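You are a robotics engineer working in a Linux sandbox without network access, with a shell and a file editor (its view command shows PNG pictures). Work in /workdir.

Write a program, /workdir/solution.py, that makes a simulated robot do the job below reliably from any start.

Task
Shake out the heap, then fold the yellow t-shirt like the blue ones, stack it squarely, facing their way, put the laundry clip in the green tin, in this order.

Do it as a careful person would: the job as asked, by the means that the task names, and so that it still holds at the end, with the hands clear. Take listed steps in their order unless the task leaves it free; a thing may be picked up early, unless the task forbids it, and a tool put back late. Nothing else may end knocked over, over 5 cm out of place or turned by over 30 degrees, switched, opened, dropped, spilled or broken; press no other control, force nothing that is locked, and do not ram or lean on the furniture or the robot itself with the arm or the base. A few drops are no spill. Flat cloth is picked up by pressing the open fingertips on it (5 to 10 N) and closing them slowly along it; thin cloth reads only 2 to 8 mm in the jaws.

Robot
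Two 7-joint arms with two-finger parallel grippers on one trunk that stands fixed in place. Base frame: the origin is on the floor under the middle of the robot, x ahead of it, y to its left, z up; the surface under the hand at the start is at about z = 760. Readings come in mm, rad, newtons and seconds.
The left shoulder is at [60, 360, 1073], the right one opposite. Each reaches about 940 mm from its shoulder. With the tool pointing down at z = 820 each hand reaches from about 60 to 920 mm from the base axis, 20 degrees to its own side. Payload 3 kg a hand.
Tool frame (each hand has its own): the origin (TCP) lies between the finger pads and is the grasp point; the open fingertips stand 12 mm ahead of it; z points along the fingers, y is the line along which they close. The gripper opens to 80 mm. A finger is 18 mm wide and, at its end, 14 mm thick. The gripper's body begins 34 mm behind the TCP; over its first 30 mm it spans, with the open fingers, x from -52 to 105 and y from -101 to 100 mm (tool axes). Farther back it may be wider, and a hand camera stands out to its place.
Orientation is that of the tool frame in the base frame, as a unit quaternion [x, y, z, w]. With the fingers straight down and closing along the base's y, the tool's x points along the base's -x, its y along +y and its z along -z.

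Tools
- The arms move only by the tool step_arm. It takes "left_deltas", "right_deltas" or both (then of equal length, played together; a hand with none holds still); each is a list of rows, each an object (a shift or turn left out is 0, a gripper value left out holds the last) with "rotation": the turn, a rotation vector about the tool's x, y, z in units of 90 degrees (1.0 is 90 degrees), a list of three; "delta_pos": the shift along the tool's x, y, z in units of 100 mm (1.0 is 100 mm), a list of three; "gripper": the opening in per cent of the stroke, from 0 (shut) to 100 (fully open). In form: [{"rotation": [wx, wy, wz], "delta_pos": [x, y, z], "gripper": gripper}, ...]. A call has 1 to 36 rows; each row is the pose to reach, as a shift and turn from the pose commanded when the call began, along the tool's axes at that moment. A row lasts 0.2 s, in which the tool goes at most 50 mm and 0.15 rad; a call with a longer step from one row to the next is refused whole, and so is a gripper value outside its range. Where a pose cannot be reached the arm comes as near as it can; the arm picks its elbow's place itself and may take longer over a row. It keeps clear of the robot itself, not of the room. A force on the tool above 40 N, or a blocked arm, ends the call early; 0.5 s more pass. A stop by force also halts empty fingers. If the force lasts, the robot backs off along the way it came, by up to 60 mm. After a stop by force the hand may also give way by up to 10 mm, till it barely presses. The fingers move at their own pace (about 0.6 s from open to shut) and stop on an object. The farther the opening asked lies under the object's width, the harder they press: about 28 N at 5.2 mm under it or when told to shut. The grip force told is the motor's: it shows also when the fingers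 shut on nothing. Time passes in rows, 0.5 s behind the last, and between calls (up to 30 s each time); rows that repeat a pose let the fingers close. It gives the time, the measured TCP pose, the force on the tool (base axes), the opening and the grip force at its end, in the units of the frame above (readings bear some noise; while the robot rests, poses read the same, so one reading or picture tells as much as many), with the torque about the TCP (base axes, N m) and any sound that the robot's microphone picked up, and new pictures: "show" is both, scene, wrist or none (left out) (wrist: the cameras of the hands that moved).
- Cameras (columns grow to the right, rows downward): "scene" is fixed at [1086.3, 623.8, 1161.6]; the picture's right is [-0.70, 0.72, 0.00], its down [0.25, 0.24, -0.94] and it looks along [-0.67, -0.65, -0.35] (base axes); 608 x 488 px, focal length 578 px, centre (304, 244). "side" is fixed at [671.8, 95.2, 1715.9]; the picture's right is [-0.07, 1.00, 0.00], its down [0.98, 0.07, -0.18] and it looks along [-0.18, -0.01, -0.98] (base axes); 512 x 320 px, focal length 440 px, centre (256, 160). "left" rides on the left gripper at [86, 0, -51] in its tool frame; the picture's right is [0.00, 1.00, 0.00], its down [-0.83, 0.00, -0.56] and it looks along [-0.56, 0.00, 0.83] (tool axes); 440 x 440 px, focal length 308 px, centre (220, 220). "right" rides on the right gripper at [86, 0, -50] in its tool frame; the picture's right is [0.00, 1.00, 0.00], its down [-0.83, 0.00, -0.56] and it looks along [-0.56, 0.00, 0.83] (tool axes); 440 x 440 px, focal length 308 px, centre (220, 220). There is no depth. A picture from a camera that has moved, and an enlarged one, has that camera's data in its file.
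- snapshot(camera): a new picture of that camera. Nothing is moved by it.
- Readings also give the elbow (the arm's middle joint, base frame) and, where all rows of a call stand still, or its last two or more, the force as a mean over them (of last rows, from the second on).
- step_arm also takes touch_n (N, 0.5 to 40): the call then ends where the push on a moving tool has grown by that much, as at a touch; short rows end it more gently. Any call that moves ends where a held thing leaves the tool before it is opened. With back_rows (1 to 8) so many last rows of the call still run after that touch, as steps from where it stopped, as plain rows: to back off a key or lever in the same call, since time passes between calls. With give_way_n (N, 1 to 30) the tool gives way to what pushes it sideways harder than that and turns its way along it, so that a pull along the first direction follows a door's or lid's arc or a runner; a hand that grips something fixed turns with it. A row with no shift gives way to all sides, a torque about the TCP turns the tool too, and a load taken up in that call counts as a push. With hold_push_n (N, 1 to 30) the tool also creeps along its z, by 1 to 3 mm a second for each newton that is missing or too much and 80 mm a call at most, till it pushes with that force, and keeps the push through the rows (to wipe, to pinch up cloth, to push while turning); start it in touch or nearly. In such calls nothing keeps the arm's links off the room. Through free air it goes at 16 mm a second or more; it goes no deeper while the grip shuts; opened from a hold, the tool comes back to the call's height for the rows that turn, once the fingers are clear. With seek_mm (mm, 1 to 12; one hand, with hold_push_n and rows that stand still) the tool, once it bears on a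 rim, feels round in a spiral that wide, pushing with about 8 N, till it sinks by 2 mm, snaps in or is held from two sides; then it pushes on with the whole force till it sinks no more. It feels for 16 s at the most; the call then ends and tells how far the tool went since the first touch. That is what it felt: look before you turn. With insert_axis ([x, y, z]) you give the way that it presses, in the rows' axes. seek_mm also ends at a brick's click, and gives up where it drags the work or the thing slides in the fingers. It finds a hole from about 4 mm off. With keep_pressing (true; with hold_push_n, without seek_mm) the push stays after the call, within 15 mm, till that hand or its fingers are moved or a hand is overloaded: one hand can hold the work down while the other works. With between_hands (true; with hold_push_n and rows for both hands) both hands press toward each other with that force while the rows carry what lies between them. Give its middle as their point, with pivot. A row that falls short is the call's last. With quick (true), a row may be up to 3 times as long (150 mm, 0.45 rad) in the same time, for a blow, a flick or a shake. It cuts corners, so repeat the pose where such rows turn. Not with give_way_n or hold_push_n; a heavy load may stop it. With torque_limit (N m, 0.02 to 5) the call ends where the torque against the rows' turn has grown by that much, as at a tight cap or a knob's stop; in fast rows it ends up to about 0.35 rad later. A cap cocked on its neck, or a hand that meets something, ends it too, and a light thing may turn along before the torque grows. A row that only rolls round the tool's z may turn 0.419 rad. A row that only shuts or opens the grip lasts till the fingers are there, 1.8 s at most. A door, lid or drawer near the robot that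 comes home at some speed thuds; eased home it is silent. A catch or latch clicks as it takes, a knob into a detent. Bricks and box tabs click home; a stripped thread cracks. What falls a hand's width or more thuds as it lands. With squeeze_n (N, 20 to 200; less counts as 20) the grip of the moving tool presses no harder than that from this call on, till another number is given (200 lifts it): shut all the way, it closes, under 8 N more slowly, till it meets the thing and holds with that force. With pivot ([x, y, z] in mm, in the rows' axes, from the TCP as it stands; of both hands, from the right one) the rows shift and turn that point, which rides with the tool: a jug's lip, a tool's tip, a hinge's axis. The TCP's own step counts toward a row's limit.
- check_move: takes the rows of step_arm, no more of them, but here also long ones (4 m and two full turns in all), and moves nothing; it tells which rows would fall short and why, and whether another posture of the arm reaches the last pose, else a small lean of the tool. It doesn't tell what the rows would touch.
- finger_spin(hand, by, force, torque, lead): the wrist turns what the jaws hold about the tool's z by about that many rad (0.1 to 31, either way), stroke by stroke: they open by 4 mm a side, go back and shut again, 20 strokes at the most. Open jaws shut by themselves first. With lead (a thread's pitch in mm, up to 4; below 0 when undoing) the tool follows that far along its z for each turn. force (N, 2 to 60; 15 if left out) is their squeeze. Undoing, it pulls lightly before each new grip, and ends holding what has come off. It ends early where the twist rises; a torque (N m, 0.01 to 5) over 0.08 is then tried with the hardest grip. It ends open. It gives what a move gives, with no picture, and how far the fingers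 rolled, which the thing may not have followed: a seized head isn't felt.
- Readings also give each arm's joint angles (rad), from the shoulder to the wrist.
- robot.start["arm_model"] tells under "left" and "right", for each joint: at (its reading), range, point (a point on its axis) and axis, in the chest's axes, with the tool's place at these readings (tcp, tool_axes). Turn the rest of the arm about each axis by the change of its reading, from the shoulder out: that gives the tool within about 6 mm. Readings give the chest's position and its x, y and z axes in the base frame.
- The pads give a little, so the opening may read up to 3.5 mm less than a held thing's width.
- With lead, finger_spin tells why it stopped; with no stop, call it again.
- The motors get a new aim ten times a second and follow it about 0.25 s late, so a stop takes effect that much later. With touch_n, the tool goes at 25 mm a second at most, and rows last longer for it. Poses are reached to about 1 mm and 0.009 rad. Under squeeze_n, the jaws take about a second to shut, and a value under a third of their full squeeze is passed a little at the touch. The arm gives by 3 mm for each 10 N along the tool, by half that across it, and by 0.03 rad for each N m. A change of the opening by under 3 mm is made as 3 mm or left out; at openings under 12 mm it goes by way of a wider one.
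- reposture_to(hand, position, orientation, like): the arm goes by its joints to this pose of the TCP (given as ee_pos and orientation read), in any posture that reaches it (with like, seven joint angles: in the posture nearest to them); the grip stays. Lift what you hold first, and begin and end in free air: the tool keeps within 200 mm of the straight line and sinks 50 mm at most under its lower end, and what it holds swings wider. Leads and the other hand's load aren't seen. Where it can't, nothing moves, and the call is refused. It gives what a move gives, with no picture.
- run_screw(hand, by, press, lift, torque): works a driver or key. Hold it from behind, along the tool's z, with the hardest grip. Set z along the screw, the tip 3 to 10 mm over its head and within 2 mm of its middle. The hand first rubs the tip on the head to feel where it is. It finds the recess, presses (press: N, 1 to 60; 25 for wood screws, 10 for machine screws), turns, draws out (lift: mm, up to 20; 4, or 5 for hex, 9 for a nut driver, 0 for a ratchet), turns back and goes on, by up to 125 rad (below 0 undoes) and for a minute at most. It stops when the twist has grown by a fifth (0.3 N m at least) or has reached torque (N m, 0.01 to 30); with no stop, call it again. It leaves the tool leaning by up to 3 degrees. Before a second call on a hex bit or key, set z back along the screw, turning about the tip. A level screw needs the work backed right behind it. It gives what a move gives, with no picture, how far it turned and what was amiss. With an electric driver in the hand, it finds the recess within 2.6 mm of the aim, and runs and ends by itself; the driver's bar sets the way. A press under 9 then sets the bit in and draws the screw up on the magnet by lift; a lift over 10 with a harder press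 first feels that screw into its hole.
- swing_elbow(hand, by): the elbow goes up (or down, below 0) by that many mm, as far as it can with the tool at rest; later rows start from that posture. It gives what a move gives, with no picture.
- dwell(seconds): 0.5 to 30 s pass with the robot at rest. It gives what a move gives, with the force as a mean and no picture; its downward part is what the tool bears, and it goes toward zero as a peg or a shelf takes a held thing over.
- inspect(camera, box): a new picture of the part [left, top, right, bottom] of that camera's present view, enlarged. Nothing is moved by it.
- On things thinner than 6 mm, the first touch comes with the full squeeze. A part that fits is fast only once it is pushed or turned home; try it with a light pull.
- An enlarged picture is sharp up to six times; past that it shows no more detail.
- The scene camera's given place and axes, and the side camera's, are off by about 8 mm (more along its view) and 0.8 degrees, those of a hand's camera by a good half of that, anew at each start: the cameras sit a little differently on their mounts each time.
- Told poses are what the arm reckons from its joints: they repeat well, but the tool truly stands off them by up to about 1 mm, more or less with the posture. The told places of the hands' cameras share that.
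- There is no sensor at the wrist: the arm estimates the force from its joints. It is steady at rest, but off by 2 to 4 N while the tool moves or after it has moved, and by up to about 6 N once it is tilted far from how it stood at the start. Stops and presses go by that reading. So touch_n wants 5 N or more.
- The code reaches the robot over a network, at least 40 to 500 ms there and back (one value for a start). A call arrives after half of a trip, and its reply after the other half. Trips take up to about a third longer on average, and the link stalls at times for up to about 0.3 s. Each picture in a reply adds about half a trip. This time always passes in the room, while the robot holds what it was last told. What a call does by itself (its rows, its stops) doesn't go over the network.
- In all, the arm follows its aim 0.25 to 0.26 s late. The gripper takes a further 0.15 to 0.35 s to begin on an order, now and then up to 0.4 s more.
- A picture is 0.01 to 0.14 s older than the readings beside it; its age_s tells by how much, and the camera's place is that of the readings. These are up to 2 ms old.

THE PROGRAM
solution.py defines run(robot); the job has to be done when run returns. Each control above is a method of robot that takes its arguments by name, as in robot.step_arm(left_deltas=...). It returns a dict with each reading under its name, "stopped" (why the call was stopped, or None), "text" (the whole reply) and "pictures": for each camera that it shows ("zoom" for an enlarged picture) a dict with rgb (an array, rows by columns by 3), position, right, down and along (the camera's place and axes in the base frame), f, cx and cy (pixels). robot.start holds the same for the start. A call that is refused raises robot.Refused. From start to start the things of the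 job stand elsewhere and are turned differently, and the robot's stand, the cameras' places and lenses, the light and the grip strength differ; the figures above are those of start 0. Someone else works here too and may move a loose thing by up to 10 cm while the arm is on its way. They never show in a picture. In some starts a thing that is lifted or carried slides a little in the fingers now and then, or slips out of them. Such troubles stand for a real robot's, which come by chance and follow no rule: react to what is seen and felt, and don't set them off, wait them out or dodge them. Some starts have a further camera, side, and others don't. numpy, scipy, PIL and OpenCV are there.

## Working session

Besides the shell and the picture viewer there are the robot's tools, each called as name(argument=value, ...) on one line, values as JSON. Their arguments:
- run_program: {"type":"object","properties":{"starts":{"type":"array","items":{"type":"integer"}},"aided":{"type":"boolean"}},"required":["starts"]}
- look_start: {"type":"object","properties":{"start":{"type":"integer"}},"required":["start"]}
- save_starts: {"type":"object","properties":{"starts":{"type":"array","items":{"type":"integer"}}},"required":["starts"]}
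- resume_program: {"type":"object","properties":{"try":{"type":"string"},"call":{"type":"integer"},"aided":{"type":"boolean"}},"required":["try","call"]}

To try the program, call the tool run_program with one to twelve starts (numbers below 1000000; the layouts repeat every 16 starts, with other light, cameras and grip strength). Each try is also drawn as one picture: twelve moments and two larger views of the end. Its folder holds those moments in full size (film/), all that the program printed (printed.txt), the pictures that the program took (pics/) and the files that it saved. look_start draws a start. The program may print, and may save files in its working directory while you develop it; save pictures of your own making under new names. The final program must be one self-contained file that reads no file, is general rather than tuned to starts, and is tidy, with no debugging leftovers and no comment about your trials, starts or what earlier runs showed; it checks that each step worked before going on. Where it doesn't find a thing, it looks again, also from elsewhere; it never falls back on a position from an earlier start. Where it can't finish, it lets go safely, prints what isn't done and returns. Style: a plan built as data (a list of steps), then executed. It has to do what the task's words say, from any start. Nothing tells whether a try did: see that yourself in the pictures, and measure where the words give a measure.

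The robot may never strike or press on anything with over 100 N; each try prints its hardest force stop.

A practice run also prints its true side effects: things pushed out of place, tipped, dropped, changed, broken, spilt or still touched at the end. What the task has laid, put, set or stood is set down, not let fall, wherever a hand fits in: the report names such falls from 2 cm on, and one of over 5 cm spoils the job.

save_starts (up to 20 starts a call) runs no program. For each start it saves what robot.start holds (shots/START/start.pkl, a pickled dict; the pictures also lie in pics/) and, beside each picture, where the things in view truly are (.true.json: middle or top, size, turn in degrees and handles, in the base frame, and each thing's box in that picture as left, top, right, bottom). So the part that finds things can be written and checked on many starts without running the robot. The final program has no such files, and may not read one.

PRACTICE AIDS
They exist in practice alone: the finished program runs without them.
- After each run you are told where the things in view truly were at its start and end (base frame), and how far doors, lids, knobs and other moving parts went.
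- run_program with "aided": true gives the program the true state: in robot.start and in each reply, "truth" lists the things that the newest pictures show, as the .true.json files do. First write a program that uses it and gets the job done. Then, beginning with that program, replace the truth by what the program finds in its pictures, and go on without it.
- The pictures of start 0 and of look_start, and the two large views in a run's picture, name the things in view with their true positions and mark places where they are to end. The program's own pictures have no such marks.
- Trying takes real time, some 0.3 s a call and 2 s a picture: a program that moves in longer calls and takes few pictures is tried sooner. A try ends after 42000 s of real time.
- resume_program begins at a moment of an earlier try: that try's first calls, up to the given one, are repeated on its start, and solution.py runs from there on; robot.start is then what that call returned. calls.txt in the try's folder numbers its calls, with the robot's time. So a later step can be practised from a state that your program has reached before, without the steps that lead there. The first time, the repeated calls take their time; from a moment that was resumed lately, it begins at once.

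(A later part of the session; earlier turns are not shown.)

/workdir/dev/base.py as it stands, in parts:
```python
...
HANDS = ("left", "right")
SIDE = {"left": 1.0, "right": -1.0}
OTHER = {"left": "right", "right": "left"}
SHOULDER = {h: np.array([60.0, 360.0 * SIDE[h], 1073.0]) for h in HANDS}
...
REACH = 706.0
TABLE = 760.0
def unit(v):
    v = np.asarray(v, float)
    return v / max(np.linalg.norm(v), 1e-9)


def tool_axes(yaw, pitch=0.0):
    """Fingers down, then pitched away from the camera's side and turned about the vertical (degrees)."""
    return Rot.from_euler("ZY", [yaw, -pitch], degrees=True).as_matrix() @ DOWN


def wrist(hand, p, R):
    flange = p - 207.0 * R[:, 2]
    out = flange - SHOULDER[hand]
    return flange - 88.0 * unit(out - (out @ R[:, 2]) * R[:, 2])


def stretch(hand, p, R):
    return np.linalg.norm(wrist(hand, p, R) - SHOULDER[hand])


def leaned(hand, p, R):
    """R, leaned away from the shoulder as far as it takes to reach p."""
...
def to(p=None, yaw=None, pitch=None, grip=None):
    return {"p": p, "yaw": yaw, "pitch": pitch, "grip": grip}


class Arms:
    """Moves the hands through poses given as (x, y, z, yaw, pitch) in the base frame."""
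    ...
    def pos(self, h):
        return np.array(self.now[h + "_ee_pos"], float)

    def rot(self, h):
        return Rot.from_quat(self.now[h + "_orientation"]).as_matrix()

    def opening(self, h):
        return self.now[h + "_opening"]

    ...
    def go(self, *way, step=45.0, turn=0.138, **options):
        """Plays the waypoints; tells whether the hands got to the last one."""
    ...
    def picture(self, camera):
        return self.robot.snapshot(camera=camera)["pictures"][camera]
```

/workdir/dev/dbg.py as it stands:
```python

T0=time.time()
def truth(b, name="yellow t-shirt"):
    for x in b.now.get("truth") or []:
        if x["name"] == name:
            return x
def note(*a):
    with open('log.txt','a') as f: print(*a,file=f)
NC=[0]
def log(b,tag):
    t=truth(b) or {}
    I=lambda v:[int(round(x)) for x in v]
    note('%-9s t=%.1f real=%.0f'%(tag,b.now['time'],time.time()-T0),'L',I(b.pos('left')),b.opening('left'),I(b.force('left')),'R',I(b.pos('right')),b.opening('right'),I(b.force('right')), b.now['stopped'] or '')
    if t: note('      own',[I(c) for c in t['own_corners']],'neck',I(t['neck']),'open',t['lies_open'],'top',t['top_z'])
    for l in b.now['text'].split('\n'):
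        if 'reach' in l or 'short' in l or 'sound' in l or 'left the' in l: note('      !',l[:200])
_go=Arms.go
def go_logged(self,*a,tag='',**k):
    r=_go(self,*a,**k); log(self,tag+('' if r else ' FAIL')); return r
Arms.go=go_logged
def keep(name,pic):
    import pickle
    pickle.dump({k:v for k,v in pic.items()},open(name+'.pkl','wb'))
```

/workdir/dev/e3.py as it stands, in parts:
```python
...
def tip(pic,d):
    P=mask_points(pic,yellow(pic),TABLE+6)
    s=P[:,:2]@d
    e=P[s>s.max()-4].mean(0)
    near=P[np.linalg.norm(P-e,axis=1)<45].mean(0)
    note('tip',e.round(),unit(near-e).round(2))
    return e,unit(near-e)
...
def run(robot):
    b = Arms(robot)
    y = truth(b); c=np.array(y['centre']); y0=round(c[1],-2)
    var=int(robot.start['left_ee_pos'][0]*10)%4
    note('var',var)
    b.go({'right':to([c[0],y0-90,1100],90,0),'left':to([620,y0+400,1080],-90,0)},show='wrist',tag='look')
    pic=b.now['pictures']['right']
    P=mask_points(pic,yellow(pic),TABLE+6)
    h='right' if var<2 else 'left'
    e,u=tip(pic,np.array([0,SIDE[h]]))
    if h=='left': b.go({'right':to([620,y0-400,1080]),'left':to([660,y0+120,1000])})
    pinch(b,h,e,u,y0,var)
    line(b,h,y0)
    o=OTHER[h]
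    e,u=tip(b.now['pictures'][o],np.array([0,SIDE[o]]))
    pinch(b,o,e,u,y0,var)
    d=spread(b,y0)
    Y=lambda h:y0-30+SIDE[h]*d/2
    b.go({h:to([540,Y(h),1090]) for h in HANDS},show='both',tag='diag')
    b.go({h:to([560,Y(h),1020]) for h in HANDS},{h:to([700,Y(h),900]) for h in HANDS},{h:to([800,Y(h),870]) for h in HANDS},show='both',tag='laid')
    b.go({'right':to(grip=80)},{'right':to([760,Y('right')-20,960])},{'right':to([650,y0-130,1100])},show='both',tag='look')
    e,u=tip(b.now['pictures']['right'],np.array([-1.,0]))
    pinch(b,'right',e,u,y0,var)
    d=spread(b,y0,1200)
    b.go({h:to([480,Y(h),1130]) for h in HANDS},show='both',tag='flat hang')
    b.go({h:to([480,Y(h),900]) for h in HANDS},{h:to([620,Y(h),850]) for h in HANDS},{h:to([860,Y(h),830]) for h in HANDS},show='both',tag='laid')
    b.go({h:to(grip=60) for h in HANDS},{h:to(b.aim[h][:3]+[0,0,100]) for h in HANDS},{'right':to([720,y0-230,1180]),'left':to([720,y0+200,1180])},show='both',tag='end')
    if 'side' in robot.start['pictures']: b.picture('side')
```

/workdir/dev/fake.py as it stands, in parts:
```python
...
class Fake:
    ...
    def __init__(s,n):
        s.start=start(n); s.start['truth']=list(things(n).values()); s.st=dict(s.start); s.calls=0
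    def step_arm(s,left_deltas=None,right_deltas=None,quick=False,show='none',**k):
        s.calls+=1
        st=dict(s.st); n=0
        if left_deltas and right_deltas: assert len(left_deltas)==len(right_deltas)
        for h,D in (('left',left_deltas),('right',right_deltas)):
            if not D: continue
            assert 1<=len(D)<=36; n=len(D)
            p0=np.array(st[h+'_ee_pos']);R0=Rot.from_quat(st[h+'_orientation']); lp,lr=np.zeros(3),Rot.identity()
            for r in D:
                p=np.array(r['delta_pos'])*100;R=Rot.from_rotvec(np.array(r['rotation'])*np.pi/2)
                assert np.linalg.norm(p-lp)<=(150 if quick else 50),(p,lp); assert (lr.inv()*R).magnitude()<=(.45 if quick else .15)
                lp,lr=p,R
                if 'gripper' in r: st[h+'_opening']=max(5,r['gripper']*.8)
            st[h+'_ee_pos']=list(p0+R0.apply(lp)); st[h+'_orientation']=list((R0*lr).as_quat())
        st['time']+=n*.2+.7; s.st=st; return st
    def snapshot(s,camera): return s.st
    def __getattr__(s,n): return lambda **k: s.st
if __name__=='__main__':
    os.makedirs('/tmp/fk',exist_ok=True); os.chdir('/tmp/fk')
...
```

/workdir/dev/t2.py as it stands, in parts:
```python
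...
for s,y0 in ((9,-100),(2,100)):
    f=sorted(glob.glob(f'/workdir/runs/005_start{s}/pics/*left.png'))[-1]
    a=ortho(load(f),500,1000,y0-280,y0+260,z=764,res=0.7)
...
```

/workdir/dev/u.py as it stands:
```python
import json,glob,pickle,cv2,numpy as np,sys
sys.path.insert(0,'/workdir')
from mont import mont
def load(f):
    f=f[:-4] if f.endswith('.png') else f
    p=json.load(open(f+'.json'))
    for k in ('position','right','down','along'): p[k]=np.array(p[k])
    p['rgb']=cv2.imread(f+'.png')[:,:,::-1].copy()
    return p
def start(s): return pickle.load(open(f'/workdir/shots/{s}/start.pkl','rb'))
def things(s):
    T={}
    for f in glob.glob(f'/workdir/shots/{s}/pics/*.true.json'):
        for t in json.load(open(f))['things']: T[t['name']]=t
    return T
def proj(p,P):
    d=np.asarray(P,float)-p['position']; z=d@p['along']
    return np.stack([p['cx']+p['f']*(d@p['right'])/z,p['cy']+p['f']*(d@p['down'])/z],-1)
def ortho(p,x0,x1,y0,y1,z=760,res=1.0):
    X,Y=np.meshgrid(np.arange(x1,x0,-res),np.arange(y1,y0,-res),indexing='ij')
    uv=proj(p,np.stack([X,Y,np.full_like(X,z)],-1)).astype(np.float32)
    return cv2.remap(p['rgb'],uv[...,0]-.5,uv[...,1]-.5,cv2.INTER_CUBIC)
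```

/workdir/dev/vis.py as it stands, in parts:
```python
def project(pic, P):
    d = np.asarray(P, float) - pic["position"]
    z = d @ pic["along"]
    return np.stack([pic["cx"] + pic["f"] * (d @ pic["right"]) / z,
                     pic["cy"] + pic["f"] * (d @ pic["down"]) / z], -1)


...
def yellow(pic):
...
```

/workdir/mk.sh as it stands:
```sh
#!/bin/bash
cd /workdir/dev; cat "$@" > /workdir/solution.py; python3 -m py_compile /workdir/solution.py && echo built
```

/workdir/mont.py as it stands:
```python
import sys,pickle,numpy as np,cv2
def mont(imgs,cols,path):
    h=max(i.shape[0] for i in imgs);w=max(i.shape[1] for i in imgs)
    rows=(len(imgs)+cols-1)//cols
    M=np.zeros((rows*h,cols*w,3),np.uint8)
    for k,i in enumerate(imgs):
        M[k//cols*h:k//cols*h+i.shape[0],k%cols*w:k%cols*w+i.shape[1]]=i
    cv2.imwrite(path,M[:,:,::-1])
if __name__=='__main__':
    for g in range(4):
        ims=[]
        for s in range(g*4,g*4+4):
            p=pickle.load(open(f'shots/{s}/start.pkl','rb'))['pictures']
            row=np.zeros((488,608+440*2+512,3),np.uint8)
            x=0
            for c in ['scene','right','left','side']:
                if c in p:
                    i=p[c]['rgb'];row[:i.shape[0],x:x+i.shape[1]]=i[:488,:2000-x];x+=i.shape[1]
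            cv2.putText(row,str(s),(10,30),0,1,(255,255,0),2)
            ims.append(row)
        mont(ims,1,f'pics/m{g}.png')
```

View /workdir/pics/a.png

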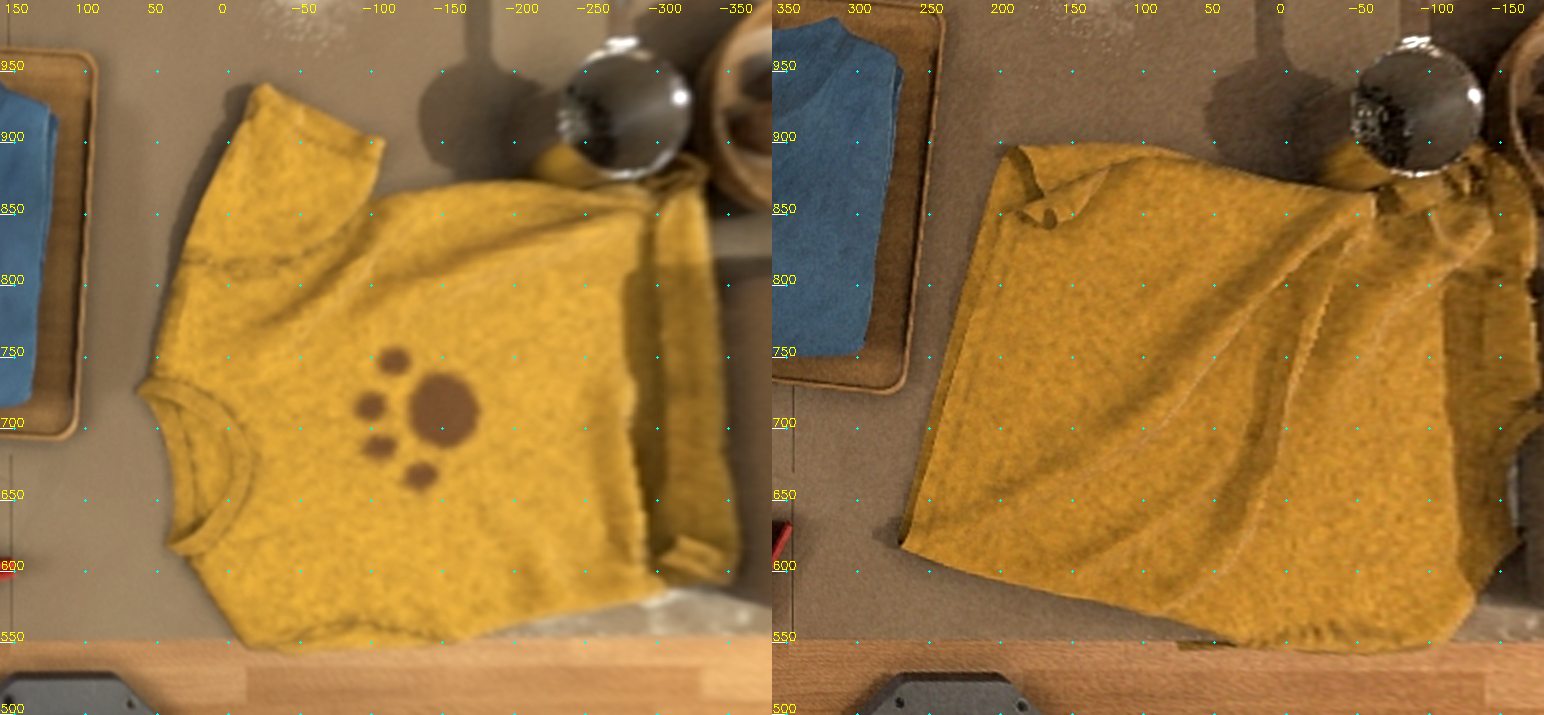

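```bash
cd /workdir/dev; cat > t3.py <<'E'
from u import *
import re,ast
def parse(run):
    L=open(run+'/log.txt').read().split('\n'); out=[]
    for i,l in enumerate(L):
        m=re.match(r'(\S.*?)\s+t=([\d.]+)',l)
        if m:
            d={'tag':m.group(1),'t':float(m.group(2))}
            d['L']=ast.literal_eval(re.search(r'L (\[.*?\])',l).group(1)); d['R']=ast.literal_eval(re.search(r'R (\[.*?\])',l).group(1))
            if 'own' in L[i+1]:
                d['own']=ast.literal_eval(re.search(r'own (\[\[.*?\]\])',L[i+1]).group(1)); d['neck']=ast.literal_eval(re.search(r'neck (\[.*?\])',L[i+1]).group(1))
            out.append(d)
    return out
if __name__=='__main__':
  for name,tag,idx in (('a','line',0),('b','look',1)):
    ims=[]
    for s in (0,1,2,3,5,8,9,10,12):
        run=f'/workdir/runs/005_start{s}'; P=parse(run)
        d=[p for p in P if p['tag']==tag][idx]
        best=None
        for f in glob.glob(run+'/pics/*t.json'):
            p=json.load(open(f)); h='L' if 'left' in f else 'R'
            if d[h][2]<1000: continue
            e=np.linalg.norm(np.array(p['position'])-d[h]-np.array([0,86 if h=='L' else -86,51]))
            if best is None or e<best[0]: best=(e,f)
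        p=load(best[1][:-5]); im=np.clip(p['rgb']*1.3,0,255).astype(np.uint8)
        for n,c in zip(('H1','H2','S1','S2','N'),d['own']+[d['neck']]):
            u,v=proj(p,c).astype(int); cv2.circle(im,(u,v),3,(0,255,255),-1); cv2.putText(im,n,(u+3,v),0,.45,(255,255,255))
        cv2.putText(im,str(s),(5,20),0,.7,(255,0,0),2); ims.append(im[:380])
    mont(ims,5,f'/workdir/pics/{name}.png')
a=cv2.imread('/workdir/pics/a.png');b=cv2.imread('/workdir/pics/b.png')
cv2.imwrite('/workdir/pics/a.png',cv2.resize(np.vstack([a,b]),None,fx=.85,fy=.85,interpolation=cv2.INTER_AREA))
E
python3 t3.py
```

```text
(no output)
```

View /workdir/pics/a.png

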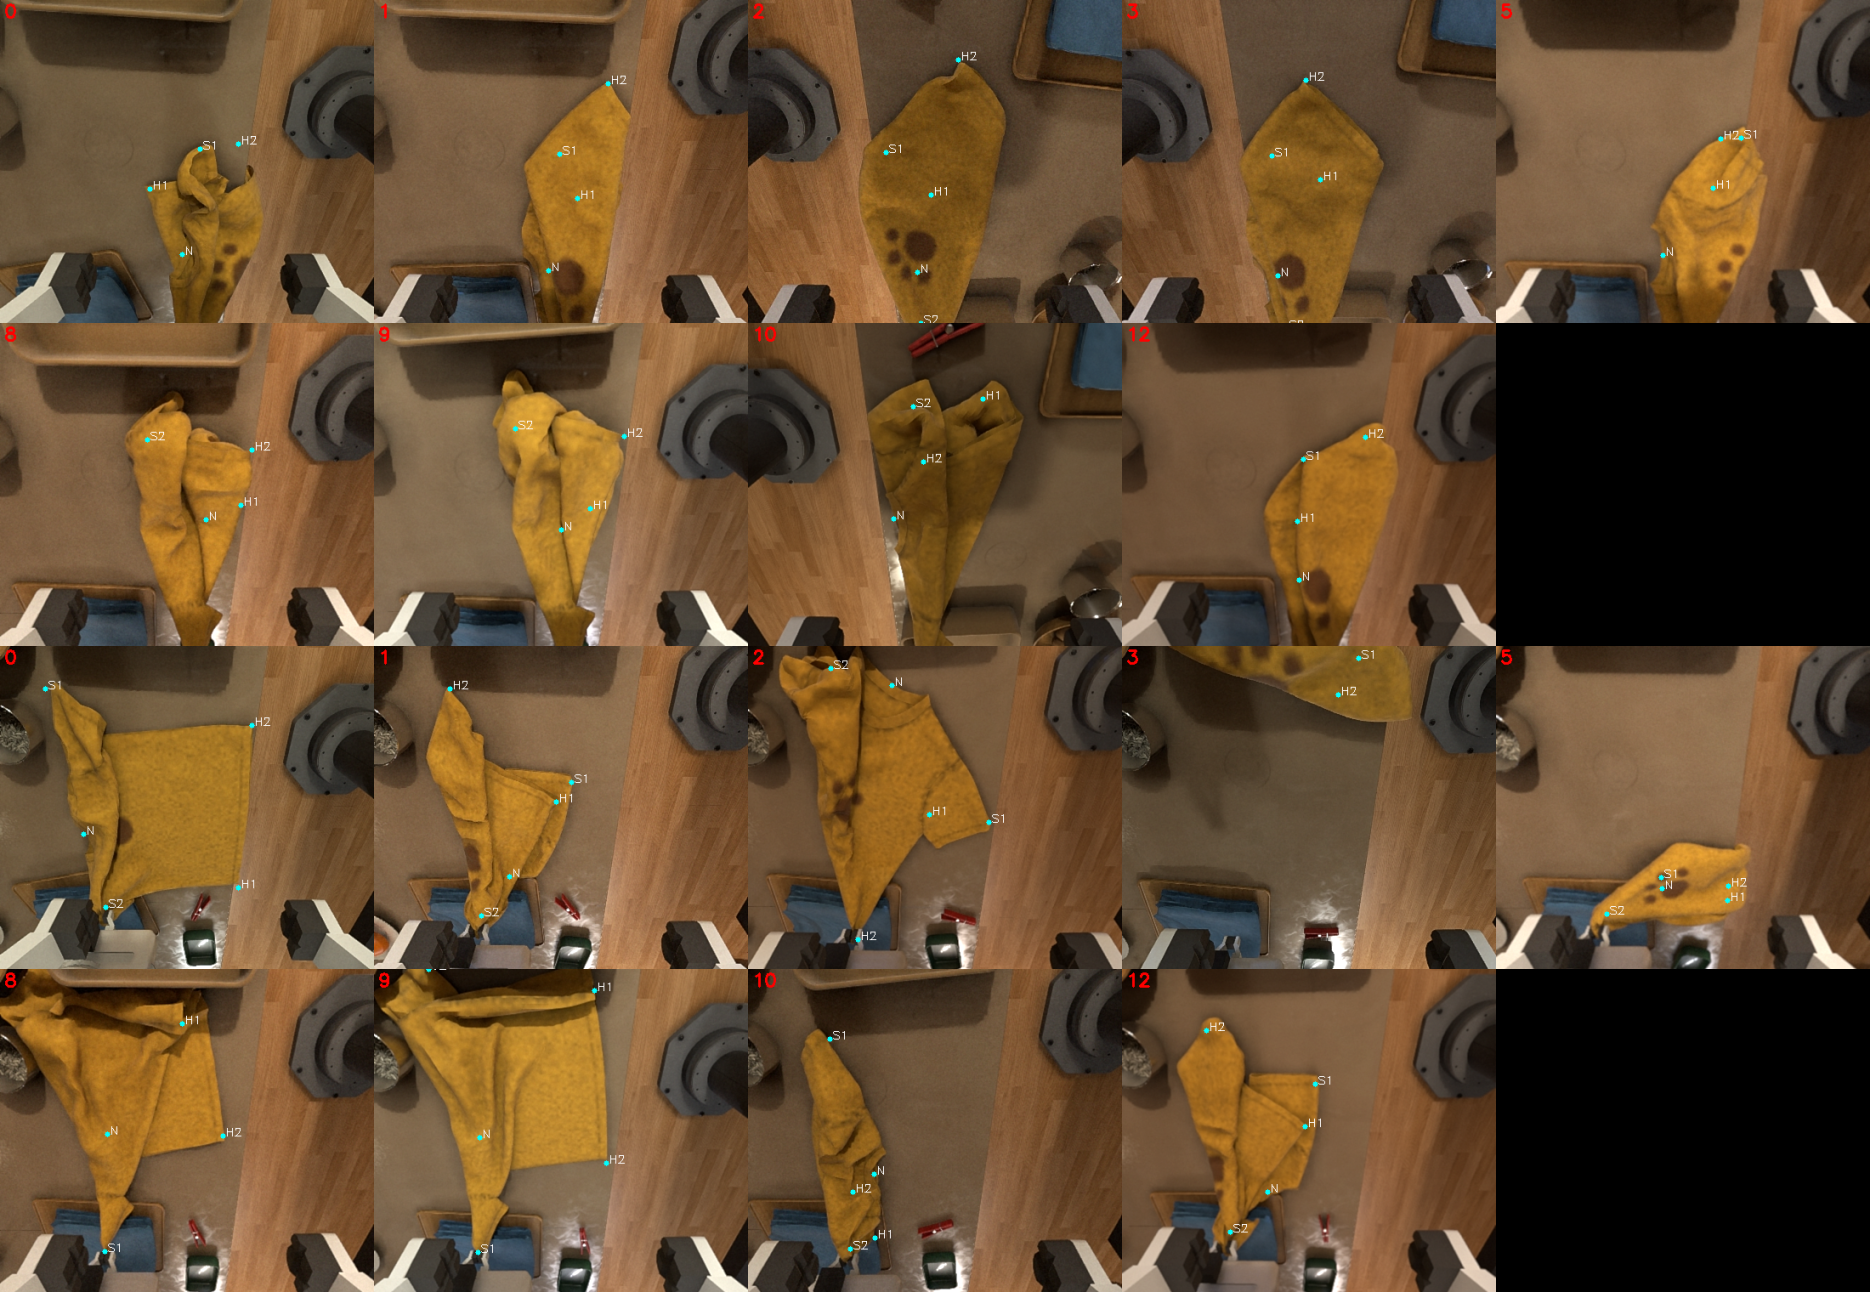

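```bash
cd /workdir/dev; cat > geo.py <<'E'


HAND_BALLS = np.array([[0, 0, -15, 25], [0, 70, -75, 42], [0, -70, -75, 42], [0, 0, -80, 52], [95, 0, -65, 32],
                       [50, 0, -85, 25], [0, 0, -140, 55], [0, 0, -207, 60], [0, 0, -255, 50]], float)
UNDERSIDE = np.array([[x, y, -36.0] for x in (-34, 0, 34) for y in (-101, -67, -33, 0, 33, 67, 101)]
                     + [[x, y, -36.0] for x in (-52, 70, 105) for y in (-25, 25)])


def balls(hand, p, R):
    """The hand and forearm as balls (x, y, z, radius), with the elbow up."""
    S, W = SHOULDER[hand], wrist(hand, p, R)
    d = np.linalg.norm(W - S)
    u = (W - S) / d
    along = (d * d + 326.6 ** 2 - 392.8 ** 2) / (2 * d)
    elbow = S + along * u + np.sqrt(max(326.6 ** 2 - along ** 2, 0)) * unit([0, 0, 1] - u[2] * u)
    arm = [np.r_[W + (elbow - W) * k, 62] for k in (0, 0.2, 0.4, 0.6, 0.8)]
    return np.vstack([np.c_[p + HAND_BALLS[:, :3] @ R.T, HAND_BALLS[:, 3]], arm])


def clearance(A, B):
    return float((np.linalg.norm(A[:, None, :3] - B[None, :, :3], axis=2) - A[:, 3:] - B[:, 3]).min())


class Grid:
    """Cells of the table's plane: rows run along x, columns along y."""

    def __init__(self, x0, x1, y0, y1, cell=2.0):
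        self.origin, self.cell = np.array([x0, y0], float), cell
        self.xy = np.stack(np.meshgrid(np.arange(x0, x1, cell), np.arange(y0, y1, cell), indexing="ij"), -1)
        self.shape = self.xy.shape[:2]

    def at(self, values, P):
        ij = np.rint((np.asarray(P)[..., :2] - self.origin) / self.cell).astype(int)
        return values[np.clip(ij[..., 0], 0, self.shape[0] - 1), np.clip(ij[..., 1], 0, self.shape[1] - 1)]

    def warp(self, pic, image, z):
        uv = project(pic, np.dstack([self.xy, np.full(self.shape, z)])).astype(np.float32) - 0.5
        return cv2.remap(image, uv[..., 0], uv[..., 1], cv2.INTER_LINEAR)
E
cat > e4.py <<'E'

EDGE=553.0
class Lost(Exception): pass
def flat(v): return np.array([v[0],v[1],0.])
class Job:
    def __init__(s,robot):
        s.b=Arms(robot); s.robot=robot; s.T={}
        k=int(robot.start['left_ee_pos'][0]*10)+int(robot.start['right_ee_pos'][0]*10)
        s.var=k%2; note('var',s.var)
    def learn(s):
        for t in s.b.now.get('truth') or []:
            if t['name']=='folded blue t-shirt' and t['centre'][2]<790: s.T['low']=t
            else: s.T[t['name']]=t
    def survey(s):
        b=s.b; y0=truth(b)['centre'][1]
        for (r,l) in (((640,y0-330,1120),(660,y0+400,1120)),((640,y0-220,1120),(660,y0+250,1120)),((680,y0-120,1100),(760,y0+300,1100))):
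            b.go({'right':to(r,0,0),'left':to(l,0,0)},show='wrist',tag='survey'); s.learn()
        s.grid=G=Grid(480,1080,y0-420,y0+560)
        s.H=np.full(G.shape,TABLE)
        s.T.setdefault('cup of rice',{'centre':[940,y0-133,786],'size':[78,78,52],'yaw':0,'foot_top_z':[760,812]}); s.T['cup of rice']['size']=[78,78,52]
        s.T.setdefault('shallow wicker basket',{'centre':[690,y0-360,786],'size':[270,220,52],'yaw':-90,'foot_top_z':[760,820]})
        for n,t in s.T.items():
            if 'foot_top_z' in t:
                a=np.radians(t['yaw']); d=G.xy-t['centre'][:2]
                m=(abs(d@[np.cos(a),np.sin(a)])<t['size'][0]/2+5)&(abs(d@[-np.sin(a),np.cos(a)])<t['size'][1]/2+5)
                s.H[m]=np.maximum(s.H[m],t['foot_top_z'][1])
        band=s.H[(G.xy[:,0,0]>600)&(G.xy[:,0,0]<820)].max(0)>780; Y=G.xy[0,:,1]
        s.lo=Y[band&(Y<y0)].max()-5; s.hi=Y[band&(Y>y0)].min()+5; s.mid=(s.lo+s.hi)/2
        note('gap',s.lo,s.hi,list(s.T))
    def free(s,*way,**k): return s.b.go(*way,step=90,turn=.3,quick=True,**k)
    def park(s,h): return to([600,s.mid+SIDE[h]*400,1080],0,0,80)
    def look(s,h,y,z=1080,x=610,other=None,tag='look'):
        b=s.b; w=[]
        low={k:to(flat(b.aim[k])+[0,0,max(b.aim[k][2],900)]) for k in ([h,OTHER[h]] if other else [h])}
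        goal={h:to([x,y,z],0,0,80)}
        if other: goal[OTHER[h]]=s.park(OTHER[h])
        s.free(low,goal,show='wrist',tag=tag)
        pic=b.now['pictures'][h]
        return pic,s.grid.warp(pic,yellow(pic)*255,TABLE+5)>127
    def fit(s,h,p,yaw,gap,avoid=None):
        best=(1e9,0)
        for pitch in (0,-8,8,-15,15,-22,22,-30,-38):
            R=tool_axes(yaw,pitch); q=np.array([p[0],p[1],TABLE+15.])
            P=q+UNDERSIDE@R.T
            bad=max(0,stretch(h,q,R)-REACH)+max(0,(s.grid.at(s.H,P)+4-P[:,2]).max())
            if avoid is not None and bad<20:
                bad+=max(0,15-min(clearance(balls(h,q+[0,0,z],R),avoid) for z in (0,70)))
            c=bad*10+abs(pitch)*.6
            if c<best[0]: best=(c,pitch)
            if bad==0: break
        return best
    def yaws(s,h):
        return np.arange(-100,200,10.)*-SIDE[h]
    def grasp_tip(s,h,mask,tip,gap=36,avoid=None):
        G=s.grid
        D=cv2.distanceTransform(mask.astype(np.uint8),cv2.DIST_L2,3)*G.cell
        D[G.xy[...,0]<EDGE+6]=0
        C=G.xy[(np.linalg.norm(G.xy-tip[:2],axis=2)<70)&(D>0)]
        best=None
        for yaw in s.yaws(h):
            c=tool_axes(yaw)[:2,1]*(gap/2+7)
            ok=np.minimum(G.at(D,C+c),G.at(D,C-c))
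            cost=np.linalg.norm(C-tip[:2],axis=1)+6*np.maximum(0,7-ok)
            i=np.argmin(cost); k,pitch=s.fit(h,C[i],yaw,gap,avoid)
            k+=2*cost[i]+abs(yaw+45*SIDE[h])*.12
            if best is None or k<best[0]: best=(k,C[i],yaw,pitch)
        note('grasp_tip',h,np.round(tip),best)
        return best[1:]
    def grasp_across(s,h,p,close,gap,avoid=None):
        base=np.degrees(np.arctan2(-close[0],close[1])); best=None
        for turn in (-360,-180,0,180,360):
            for dev in (0,8,-8,16,-16,24,-24,32,-32):
                yaw=base+turn+dev
                if not -100<=yaw*-SIDE[h]<=195: continue
                k,pitch=s.fit(h,p,yaw,gap,avoid)
                k+=abs(dev)+abs(yaw+45*SIDE[h])*.05
                if best is None or k<best[0]: best=(k,np.array(p[:2]),yaw,pitch)
        note('grasp_across',h,best)
        return best[1:]
    def pinch(s,grasps,gap,extra=0):
        b=s.b
        at=lambda z:{h:to([g[0][0],g[0][1],z],g[1],g[2],gap) for h,g in grasps.items()}
        if not s.free(at(TABLE+150),at(TABLE+70),tag='over'): raise Lost('blocked')
        if s.var==0:
            b.go({**at(TABLE+21+extra),'step':26},tag='above')
            b.go(*[{h:to(grip=g) for h in grasps} for g in (gap,gap,0)],hold_push_n=7,show='wrist',tag='pinched')
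        else:
            z=TABLE+13.5+extra
            b.go({**at(TABLE+25+extra),'step':26},{**at(z),'rows':2},
                 *[{h:to([g[0][0],g[0][1],z-.3*(k%2)],grip=gap*f) for h,g in grasps.items()} for k,f in enumerate((1,.75,.5,.25,0,0))],show='wrist',tag='pinched')
    def holds(s,*hs):
        for h in hs:
            if s.b.opening(h)<0.8: raise Lost(h+' is empty')
    def shake(s,hs,amp=(0,0,-70),n=2,**k):
        P={h:s.b.aim[h][:3].copy() for h in hs}
        s.b.go(*[{h:to(P[h]+np.array(amp)*k) for h in hs} for k in [1,0]*n+[0]],step=140,turn=.43,quick=True,tag='shaken',**k)
    def corners(s,mask):
        G=s.grid
        m=(mask&(G.xy[...,0]>EDGE)).astype(np.uint8)
        cnt=max(cv2.findContours(m,cv2.RETR_EXTERNAL,cv2.CHAIN_APPROX_NONE)[0],key=len)
        hull=cv2.convexHull(cnt)[:,0]
        fill=cv2.filter2D(mask.astype(np.float32),-1,(lambda k:k/k.sum())(cv2.getStructuringElement(cv2.MORPH_ELLIPSE,(41,41)).astype(np.float32)))
        return G.xy[hull[:,1],hull[:,0]],fill[hull[:,1],hull[:,0]]
    def first(s):
        b=s.b
        h='left' if s.mid>-40 else 'right'; o=OTHER[h]
        _,m1=s.look(o,s.mid+SIDE[o]*130,other=True)
        _,m2=s.look(h,s.mid+SIDE[h]*130,x=720,other=True)
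        m=m1&m2
        P,fill=s.corners(m); c=s.grid.xy[m].mean(0)
        far=np.linalg.norm(P-SHOULDER[h][:2],axis=1)
        i=np.argmax(np.linalg.norm(P-c,axis=1)-300*fill-3*np.maximum(0,far-830)-3*np.maximum(0,EDGE+25-P[:,0]))
        s.pinch({h:s.grasp_tip(h,m,P[i],40)},40,2); s.holds(h)
        return h
    def line(s,h):
        b=s.b; k=SIDE[h]; o=OTHER[h]; y=s.mid
        s.free({h:to(b.aim[h][:3]+[0,0,160])},{h:to([650,y-k*60,1300],-90*k,0)},tag='lifted')
        s.shake([h]); s.holds(h)
        b.go({h:to([665,y-k*130,1280])},{h:to([670,y-k*60,1160])},{h:to([670,y+k*200,990])},tag='line')
        for z in (900,830,None):
            pic,m=s.look(o,y-k*150,1060,620)
            P,fill=s.corners(m); hp=b.pos(h)
            d=np.linalg.norm(P-hp[:2],axis=1)*((P[:,1]-hp[1])*k<0)
            i=np.argmax(d-100*fill)
            if d[i]>250 or z is None: break
            b.go({h:to([670,y+k*(200 if z>850 else 170),z])},tag='lower')
        g=s.grasp_tip(o,m,P[i],36,balls(h,b.pos(h),b.rot(h)))
        s.pinch({o:g},36); s.holds(h,o)
        return o
    def span(s):
        d=s.b.pos('left')-s.b.pos('right')
        return np.linalg.norm(d[:2])+0.6*abs(d[2])
    def hang(s,d,z,dz=None):
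        b=s.b; dz=dz or {h:0 for h in HANDS}
        low=min(HANDS,key=lambda h:b.aim[h][2])
        d0=min(d,max(np.linalg.norm((b.pos('left')-b.pos('right'))[:2]),260))
        up={h:to(flat(b.aim[h])+[0,0,max(b.aim[h][2],870)]) for h in HANDS}
        ok=b.go(up,{h:to([640,s.mid+SIDE[h]*d0/2,z-120],-90*SIDE[h],0) for h in HANDS},{h:to([520,s.mid+SIDE[h]*d/2,z+dz[h]]) for h in HANDS},step=70,turn=.3,quick=True,tag='hang')
        if not ok: raise Lost('blocked')
        s.shake(HANDS,(40,0,-60),show='wrist'); s.holds(*HANDS)
    def trail(s,kept,d):
        b=s.b; h=OTHER[kept]
        Y={k:s.mid+SIDE[k]*d/2 for k in HANDS}
        at=lambda x,z:{k:to([x,Y[k],z]) for k in HANDS}
        b.go({**at(510,960),'step':70},at(690,900),at(830,930),step=55,quick=True,tag='trail')
        b.go({h:to([810,s.mid+SIDE[h]*110,860])},{h:to(grip=50),'rows':1},tag='let go')
        pic,m=s.look(h,s.mid+SIDE[h]*70,1080,600)
        P,fill=s.corners(m); kp=b.pos(kept)
        near=(P[:,0]<P[:,0].min()+70)
        score=-P[:,0]-400*fill+0.35*P[:,1]*SIDE[kept]-1000*~near
        i=np.argmax(score)
        g=s.grasp_tip(h,m,P[i],36,balls(kept,kp,b.rot(kept)))
        s.pinch({h:g},36); s.holds(*HANDS)
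        return h
    def own(s):
        s.b.picture('left') if not truth(s.b) else None
        t=truth(s.b); return np.array(t['own_corners']),np.array(t['neck'])
    def faceup(s):
        O,N=s.own(); a=O[1]-O[0]; c=N-(O[0]+O[1])/2
        return a[0]*c[1]-a[1]*c[0]>0
    def lay(s):
        b=s.b
        s.hang(285,1200)
        O,N=s.own()
        sh='left' if N[1]>O[:2,1].mean() else 'right'; hh=OTHER[sh]; k=SIDE[sh]
        Y={hh:s.mid-k*178,sh:s.mid+k*100}
        at=lambda xh,zh,xs,zs:{hh:to([xh,Y[hh],zh]),sh:to([xs,Y[sh],zs])}
        b.go(at(490,1120,490,1200),at(490,880,490,960),step=70,quick=True,tag='side hang',show='wrist')
        b.go(at(600,830,630,900),at(805,815,860,880),show='both',tag='laid')
        s.holds(*HANDS)
        up=s.faceup(); note('faceup',up,'collar',sh)
        if up:
            b.go(at(815,790,872,830),{h:to(grip=40) for h in HANDS},{**at(815,850,872,880),'step':30},tag='released')
        else:
            b.go(at(840,930,860,1030),at(830,830,830,850),{h:to(grip=40) for h in HANDS},{**at(830,890,830,910),'step':30},tag='released')
        return up,sh
    def overview(s,tag='view'):
        h='left' if s.mid>-40 else 'right'
        return s.look(h,s.mid,1130,620,other=True,tag=tag)
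    def flip(s,sh):
        pic,m=s.overview()
        P,fill=s.corners(m); k=SIDE[sh]; hh=OTHER[sh]
        S=P[np.argmax(P@[-1,.45*k]-100*fill)]; H=P[np.argmax(P@[-.7,-k]-100*fill)]
        gs={sh:s.grasp_tip(sh,m,S,36)}
        gs[hh]=s.grasp_tip(hh,m,H,36,balls(sh,np.r_[gs[sh][0],800],tool_axes(*gs[sh][1:])))
        s.pinch(gs,36); s.holds(*HANDS)
    def frame(s):
        O,N=s.own()
        near=O[np.argmin(O[:2,0])]; hem=(O[0]+O[1])/2
        note('hem width',np.linalg.norm(O[0]-O[1]),'length',np.linalg.norm(hem-N))
        a=unit(flat(hem-N)); v=np.array([-a[1],a[0],0]); v*=np.sign(v[0])
        return flat(N),a,v
    def tuck(s,N,a,v,side,final=None):
        b=s.b; gap=40
        sh='left' if a[1]<0 else 'right'; hh=OTHER[sh]
        P={sh:N+45*a+side*96*v,hh:N+345*a+side*96*v}
        gs={h:s.grasp_across(h,P[h],v,gap) for h in HANDS}
        s.pinch(gs,gap); s.holds(*HANDS)
        w=side*v
        if final is None:
            Q=P; hs={sh:140,hh:110}; inw={sh:125,hh:100}
        else:
            k=SIDE[sh]; Q={sh:np.array([final,s.mid+k*150,0]),hh:np.array([final,s.mid-k*150,0])}
            w=np.array([side,0,0.]); hs={sh:175,hh:160}; inw={sh:165,hh:160}
        Z=np.array([0,0,1.]); T=TABLE+12
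        yaw={h:np.round((gs[h][1]-90)/180)*180+90 if final else gs[h][1] for h in HANDS}
        b.go({h:to(P[h]-side*v*8+Z*(T+35)) for h in HANDS},{h:to(Q[h]-w*inw[h]+Z*(T+hs[h]),yaw[h],0) for h in HANDS},{'rows':1},step=35,show='both',tag='apex')
        s.holds(*HANDS)
        b.go({h:to(Q[h]-w*70+Z*(T+38)) for h in HANDS},{h:to(Q[h]-w*12+Z*(T+18),None,gs[h][2] if final is None else 0) for h in HANDS},{h:to(Q[h]-w*10+Z*(T+9)) for h in HANDS},step=25,show='wrist',tag='tucked')
        b.go({h:to(grip=30) for h in HANDS},{**{h:to(Q[h]+Z*(T+70)) for h in HANDS},'step':20},tag='released')
    def stack(s):
        b=s.b; h='left'
        N,a,v=s.frame()
        s.look(h,s.hi+90,1100,760,other=True,tag='pile'); s.learn()
        t=s.T['folded blue t-shirt']; ang=np.radians(t['yaw']+90); e=np.array([np.cos(ang),np.sin(ang),0]); c=flat(t['centre']); top=t['foot_top_z'][1]
        gap=60
        g=s.grasp_across(h,N+222*a,a,gap)
        turn=np.degrees(np.arctan2(e[1],e[0])-np.arctan2(-a[1],-a[0])); turn=(turn+180)%360-180
        if not -195<g[1]+turn<100: g=(g[0],g[1]-180*np.sign(g[1]+turn+45),-g[2])
        s.pinch({h:g},gap,2); s.holds(h)
        Z=np.array([0,0,1.]); p=flat(g[0])
        b.go({h:to(p+Z*900,None,0)},step=20,show='both',tag='half up')
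        b.go({h:to(p+Z*1050)},step=25,show='both',tag='up')
        s.free({'right':to([p[0]-150,p[1]-330,900],65,60)},show='wrist',tag='watch')
        far=c+e*115
        while stretch(h,far+Z*1040,leaned(h,far+Z*1040,tool_axes(g[1]+turn)))>REACH+1: far=far-e*5
        b.go({h:to(far+Z*1050,g[1]+turn)},step=30,show='both',tag='over pile')
        b.go({h:to(far+Z*(top+205))},{h:to(c-e*75+Z*(top+50))},{h:to(c-e*100+Z*(top+28))},step=22,show='both',tag='on pile')
        b.go({h:to(grip=40)},{h:to(c-e*115+Z*(top+90)),'step':20},tag='released')
        s.look(h,c[1],1100,760,tag='result'); b.picture('scene'); note(truth(b)); note(truth(b,'folded blue t-shirt'))
    def dump(s):
        b=s.b
        hs=[h for h in HANDS if 0.8<b.opening(h)<25]
        s.free({h:to(flat(b.aim[h])+[0,0,max(b.aim[h][2],900)]) for h in HANDS})
        if len(hs)==2:
            s.free({h:to([680,s.mid+SIDE[h]*130,1000],-90*SIDE[h],0) for h in HANDS}); b.go({'right':to(grip=80)}); hs=['left']
        s.free({h:s.park(h) for h in HANDS if h not in hs})
        for h in hs:
            s.free({h:to([680,s.mid,1280],-90*SIDE[h],0)})
            b.go({h:to([700,s.mid-SIDE[h]*80,1150])},{h:to([700,s.mid+SIDE[h]*90,850])},{h:to(grip=60)},tag='dumped')
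def run(robot):
    s=Job(robot); b=s.b
    s.survey()
    while b.now['time']<120:
        try:
            kept=s.line(s.first())
            for k in range(3):
                d=s.span(); note('span',d)
                if k and d<375: break
                d=min(d,450)
                s.hang(d,1170); kept=s.trail(kept,d)
            up,sh=s.lay()
            if not up:
                s.flip(sh); up,sh=s.lay()
            s.overview('flat')
            if not up or truth(b)['lies_open']<0.55: raise Lost('not flat')
            s.tuck(*s.frame(),-1,final=600)
            s.overview('tuck1')
            N,a,v=s.frame()
            a=np.array([0,np.sign(a[1]),0]); N[0]=696
            s.tuck(N,a,np.array([1.,0,0]),1)
            s.overview('tuck2')
            s.stack()
            return
        except Lost as e:
            note('LOST',e); s.dump()
E
cat > t4.py <<'E'
exec(open('/workdir/dev/base.py').read()+open('/workdir/dev/vis.py').read()+open('/workdir/dev/geo.py').read())
def B(h,p,y,pi=0): p=np.array(p,float); return balls(h,p,leaned(h,p,tool_axes(y,pi)))
print('fail',clearance(B('left',(800,287,871),-90),B('right',(612,93,1008),130)),clearance(B('left',(800,302,871),-90),B('right',(717,68,948),130)))
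print('fail',clearance(B('left',(649,220,964),-90),B('right',(676,120,1059),90)),clearance(B('left',(660,225,917),-90),B('right',(679,125,1038),90)))
print('ok',clearance(B('left',(798,295,871),-90),B('right',(584,122,786),160)))
E
python3 t4.py; grep -h choose ../runs/005_start{5,10}/log.txt | cut -c1-150; /workdir/mk.sh base.py vis.py geo.py dbg.py e4.py; time python3 fake.py 0 4 1; grep -E "grasp|gap|LOST|span" /tmp/fk/log.txt | cut -c1-160 | head -30
```

```text
fail 60.52069850939719 94.65031040315702
fail -4.338868215641568 -7.734507232969705
ok 93.7369859808864
choose left [698. 184. 766.] [1.   0.08 0.  ] (np.float64(1.7215081051782728), np.float64(-85.0), 0)
choose right [568.  16. 766.] [-0.96  0.26  0.  ] (np.float64(5.8305036366836145), np.float64(77.5), 0)
choose right [546. 303. 766.] [0.14 0.99 0.  ] (np.float64(41.981378100162665), np.float64(175.0), -25)
choose right [748.  19. 766.] [-1.    0.03  0.  ] (np.float64(4.671748934383482), np.float64(92.5), 0)
choose left [624. 270. 766.] [ 0.93 -0.37  0.  ] (np.float64(12.092921821065119), np.float64(-107.5), -5)
choose right [761. 131. 766.] [0.21 0.98 0.  ] (np.float64(56.30036306152494), np.float64(175.0), -40)
built
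gap -324.0 244.0 ['yellow t-shirt', 'laundry clip', 'tee tin', 'green tin', 'cup of rice', 'shallow wicker basket']Traceback (most recent call last):
  File "/workdir/dev/fake.py", line 31, in <module>
    f=Fake(n); G['run'](f); print(n,'calls',f.calls,'time',f.st['time'])
               ~~~~~~~~^^^
  File "<string>", line 497, in run
  File "<string>", line 361, in first
  File "<string>", line 351, in corners
ValueError: max() iterable argument is empty

real	0m0.707s
user	0m0.834s
sys	0m0.060s
```

```bash
cd /workdir/dev; python3 - <<'E'
s=open('fake.py').read()
s=s.replace("st['time']+=n*.2+.7; s.st=st; return st","st['time']+=n*.2+.7; s.st=st; s.render(); return st")
s=s.replace("    def snapshot(","""    def render(s):
        st=s.st; st['pictures']=dict(st['pictures']); y0=things(s.n)['yellow t-shirt']['centre'][1]
        half=[(0,0),(-12,59),(40,145),(115,250),(191,194),(178,150),(400,145)]
        pts=half+[(a,-v) for a,v in half[::-1]]
        k=s.k; P=np.array([[max(700+v,555),y0-25+k*(195-a),764] for a,v in pts])
        for h in ('left','right'):
            R=Rot.from_quat(st[h+'_orientation']).as_matrix(); p=np.array(st[h+'_ee_pos'])
            pic={'position':p+R@[86,0,-51],'right':R[:,1],'down':R@[-.826,0,-.564],'along':R@[-.564,0,.826],'f':308.5,'cx':220.,'cy':220.}
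            im=np.full((440,440,3),(110,90,65),np.uint8)
            if p[2]>950: cv2.fillPoly(im,[proj(pic,P).clip(-3000,3000).astype(np.int32)],(150,105,33))
            pic['rgb']=im; st['pictures'][h]=pic
        O=[[555,y0-25-k*205,762],[845,y0-25-k*205,762]][::k]
        st['truth']=[t for t in s.start['truth'] if t['name'] not in('yellow t-shirt','folded blue t-shirt')]+[{'name':'yellow t-shirt','centre':[700,y0,770],'own_corners':O+O,'neck':[700,y0-25+k*195,762],'lies_open':.9,'top_z':780},{'name': 'folded blue t-shirt', 'centre': [850.0, y0+280, 795.0], 'size': [189.0, 229.0, 21.0], 'yaw': -87.0, 'tilt': 0, 'foot_top_z': [785.0, 806.0]}]
    def snapshot(""")
s=s.replace("s.calls=0","s.calls=0; s.n=n; s.k=1 if n%2 else -1")
s=s.replace("lp,lr=p,R\n","lp,lr=p,R\n                if G['stretch'](h,p0+R0.apply(p),(R0*R).as_matrix())>716: print('far',s.calls,h,(p0+R0.apply(p)).round())\n")
open('fake.py','w').write(s)
E
time python3 fake.py 0 4 1 9 2>&1 | tail -30; grep -E "grasp|gap|LOST|span" /tmp/fk/log.txt | sed 's/np.float64//g;s/array//' | cut -c1-120 | head -70
```

```text
0 calls 48 time 106.80000000000003
4 calls 54 time 103.39999999999999
1 calls 48 time 105.00000000000001
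9 calls 48 time 108.00000000000001
gap -324.0 84.0 ['laundry clip', 'tee tin', 'green tin', 'yellow t-shirt', 'folded blue t-shirt', 'cup of rice', 'shallo
grasp_tip right [628. -37.] ((62.2), ([652., -47.]), (-40.0), 0)
grasp_tip left [842.  83.] ((130.87640784096965), ([824.,  57.]), (-140.0), -30)
span 537.3207150568322
grasp_tip right [556.  41.] ((57.16637831516918), ([574.,  25.]), (-30.0), 0)
span 362.28887382784336
grasp_across left ((2.25), ([604.,  28.]), (-90.0), 0)
grasp_across right ((11.25), ([ 604., -272.]), (90.0), -15)
grasp_across left ((104.91605239722726), ([792.,  28.]), (98.0), -8)
grasp_across right ((11.25), ([ 792., -272.]), (90.0), -15)
grasp_across left ((2.25), ([700., -95.]), (0.0), 0)
gap -94.0 328.0 ['laundry clip', 'tee tin', 'green tin', 'shallow wicker basket', 'yellow t-shirt', 'folded blue t-shirt
grasp_tip left [844. 325.] ((70.51528238439883), ([838., 293.]), (-0.0), 0)
grasp_tip right [758. -85.] ((56.335924528226414), ([748., -69.]), (90.0), -22)
span 519.2019806958822
grasp_tip left [556. -33.] ((64.02539674441618), ([578., -11.]), (-30.0), 0)
span 359.4240730009085
grasp_across left ((2.25), ([604., 272.]), (-90.0), 0)
grasp_across right ((6.75), ([604., -28.]), (-90.0), 0)
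grasp_across left ((2.25), ([792., 272.]), (-90.0), 0)
grasp_across right ((15.75), ([792., -28.]), (-90.0), -15)
grasp_across left ((2.25), ([700., 149.]), (0.0), 0)
gap -126.0 284.0 ['laundry clip', 'tee tin', 'shallow wicker basket', 'green tin', 'cup of rice', 'walnut', 'nut bowl', 
grasp_tip left [628.  -3.] ((60.22499389946279), ([648.,  13.]), (30.0), 0)
grasp_tip right [ 842. -127.] ((206.06064015912858), ([ 812., -121.]), (90.0), 0)
span 554.5373005615523
grasp_tip left [556. -83.] ((65.04555320336759), ([574., -57.]), (-30.0), 0)
span 365.10951868754086
grasp_across left ((2.25), ([604., 228.]), (-90.0), 0)
grasp_across right ((11.25), ([604., -72.]), (90.0), -15)
grasp_across left ((2.25), ([792., 228.]), (-90.0), 0)
grasp_across right ((6.75), ([792., -72.]), (-90.0), 0)
grasp_across left ((2.25), ([700.,  51.]), (0.0), 0)
gap -326.0 78.0 ['laundry clip', 'tee tin', 'green tin', 'cup of rice', 'walnut', 'shallow wicker basket', 'nut bowl', '
grasp_tip right [ 844. -331.] ((97.67184905645283), ([ 812., -311.]), (80.0), -30)
grasp_tip left [758.  79.] ((38.8490309931942), ([756.,  63.]), (-100.0), 0)
span 526.5204116635941
grasp_tip right [556.  25.] ((50.182520563948), ([574.,  15.]), (-30.0), 0)
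span 364.13925275761244
grasp_across left ((2.25), ([604.,  22.]), (-90.0), 0)
grasp_across right ((11.25), ([ 604., -278.]), (90.0), -15)
grasp_across left ((128.1233178855154), ([792.,  22.]), (98.0), -8)
grasp_across right ((11.25), ([ 792., -278.]), (90.0), -15)
grasp_across left ((11.25), ([ 700., -155.]), (0.0), 15)
real	0m3.438s
user	0m3.203s
sys	0m0.321s
```

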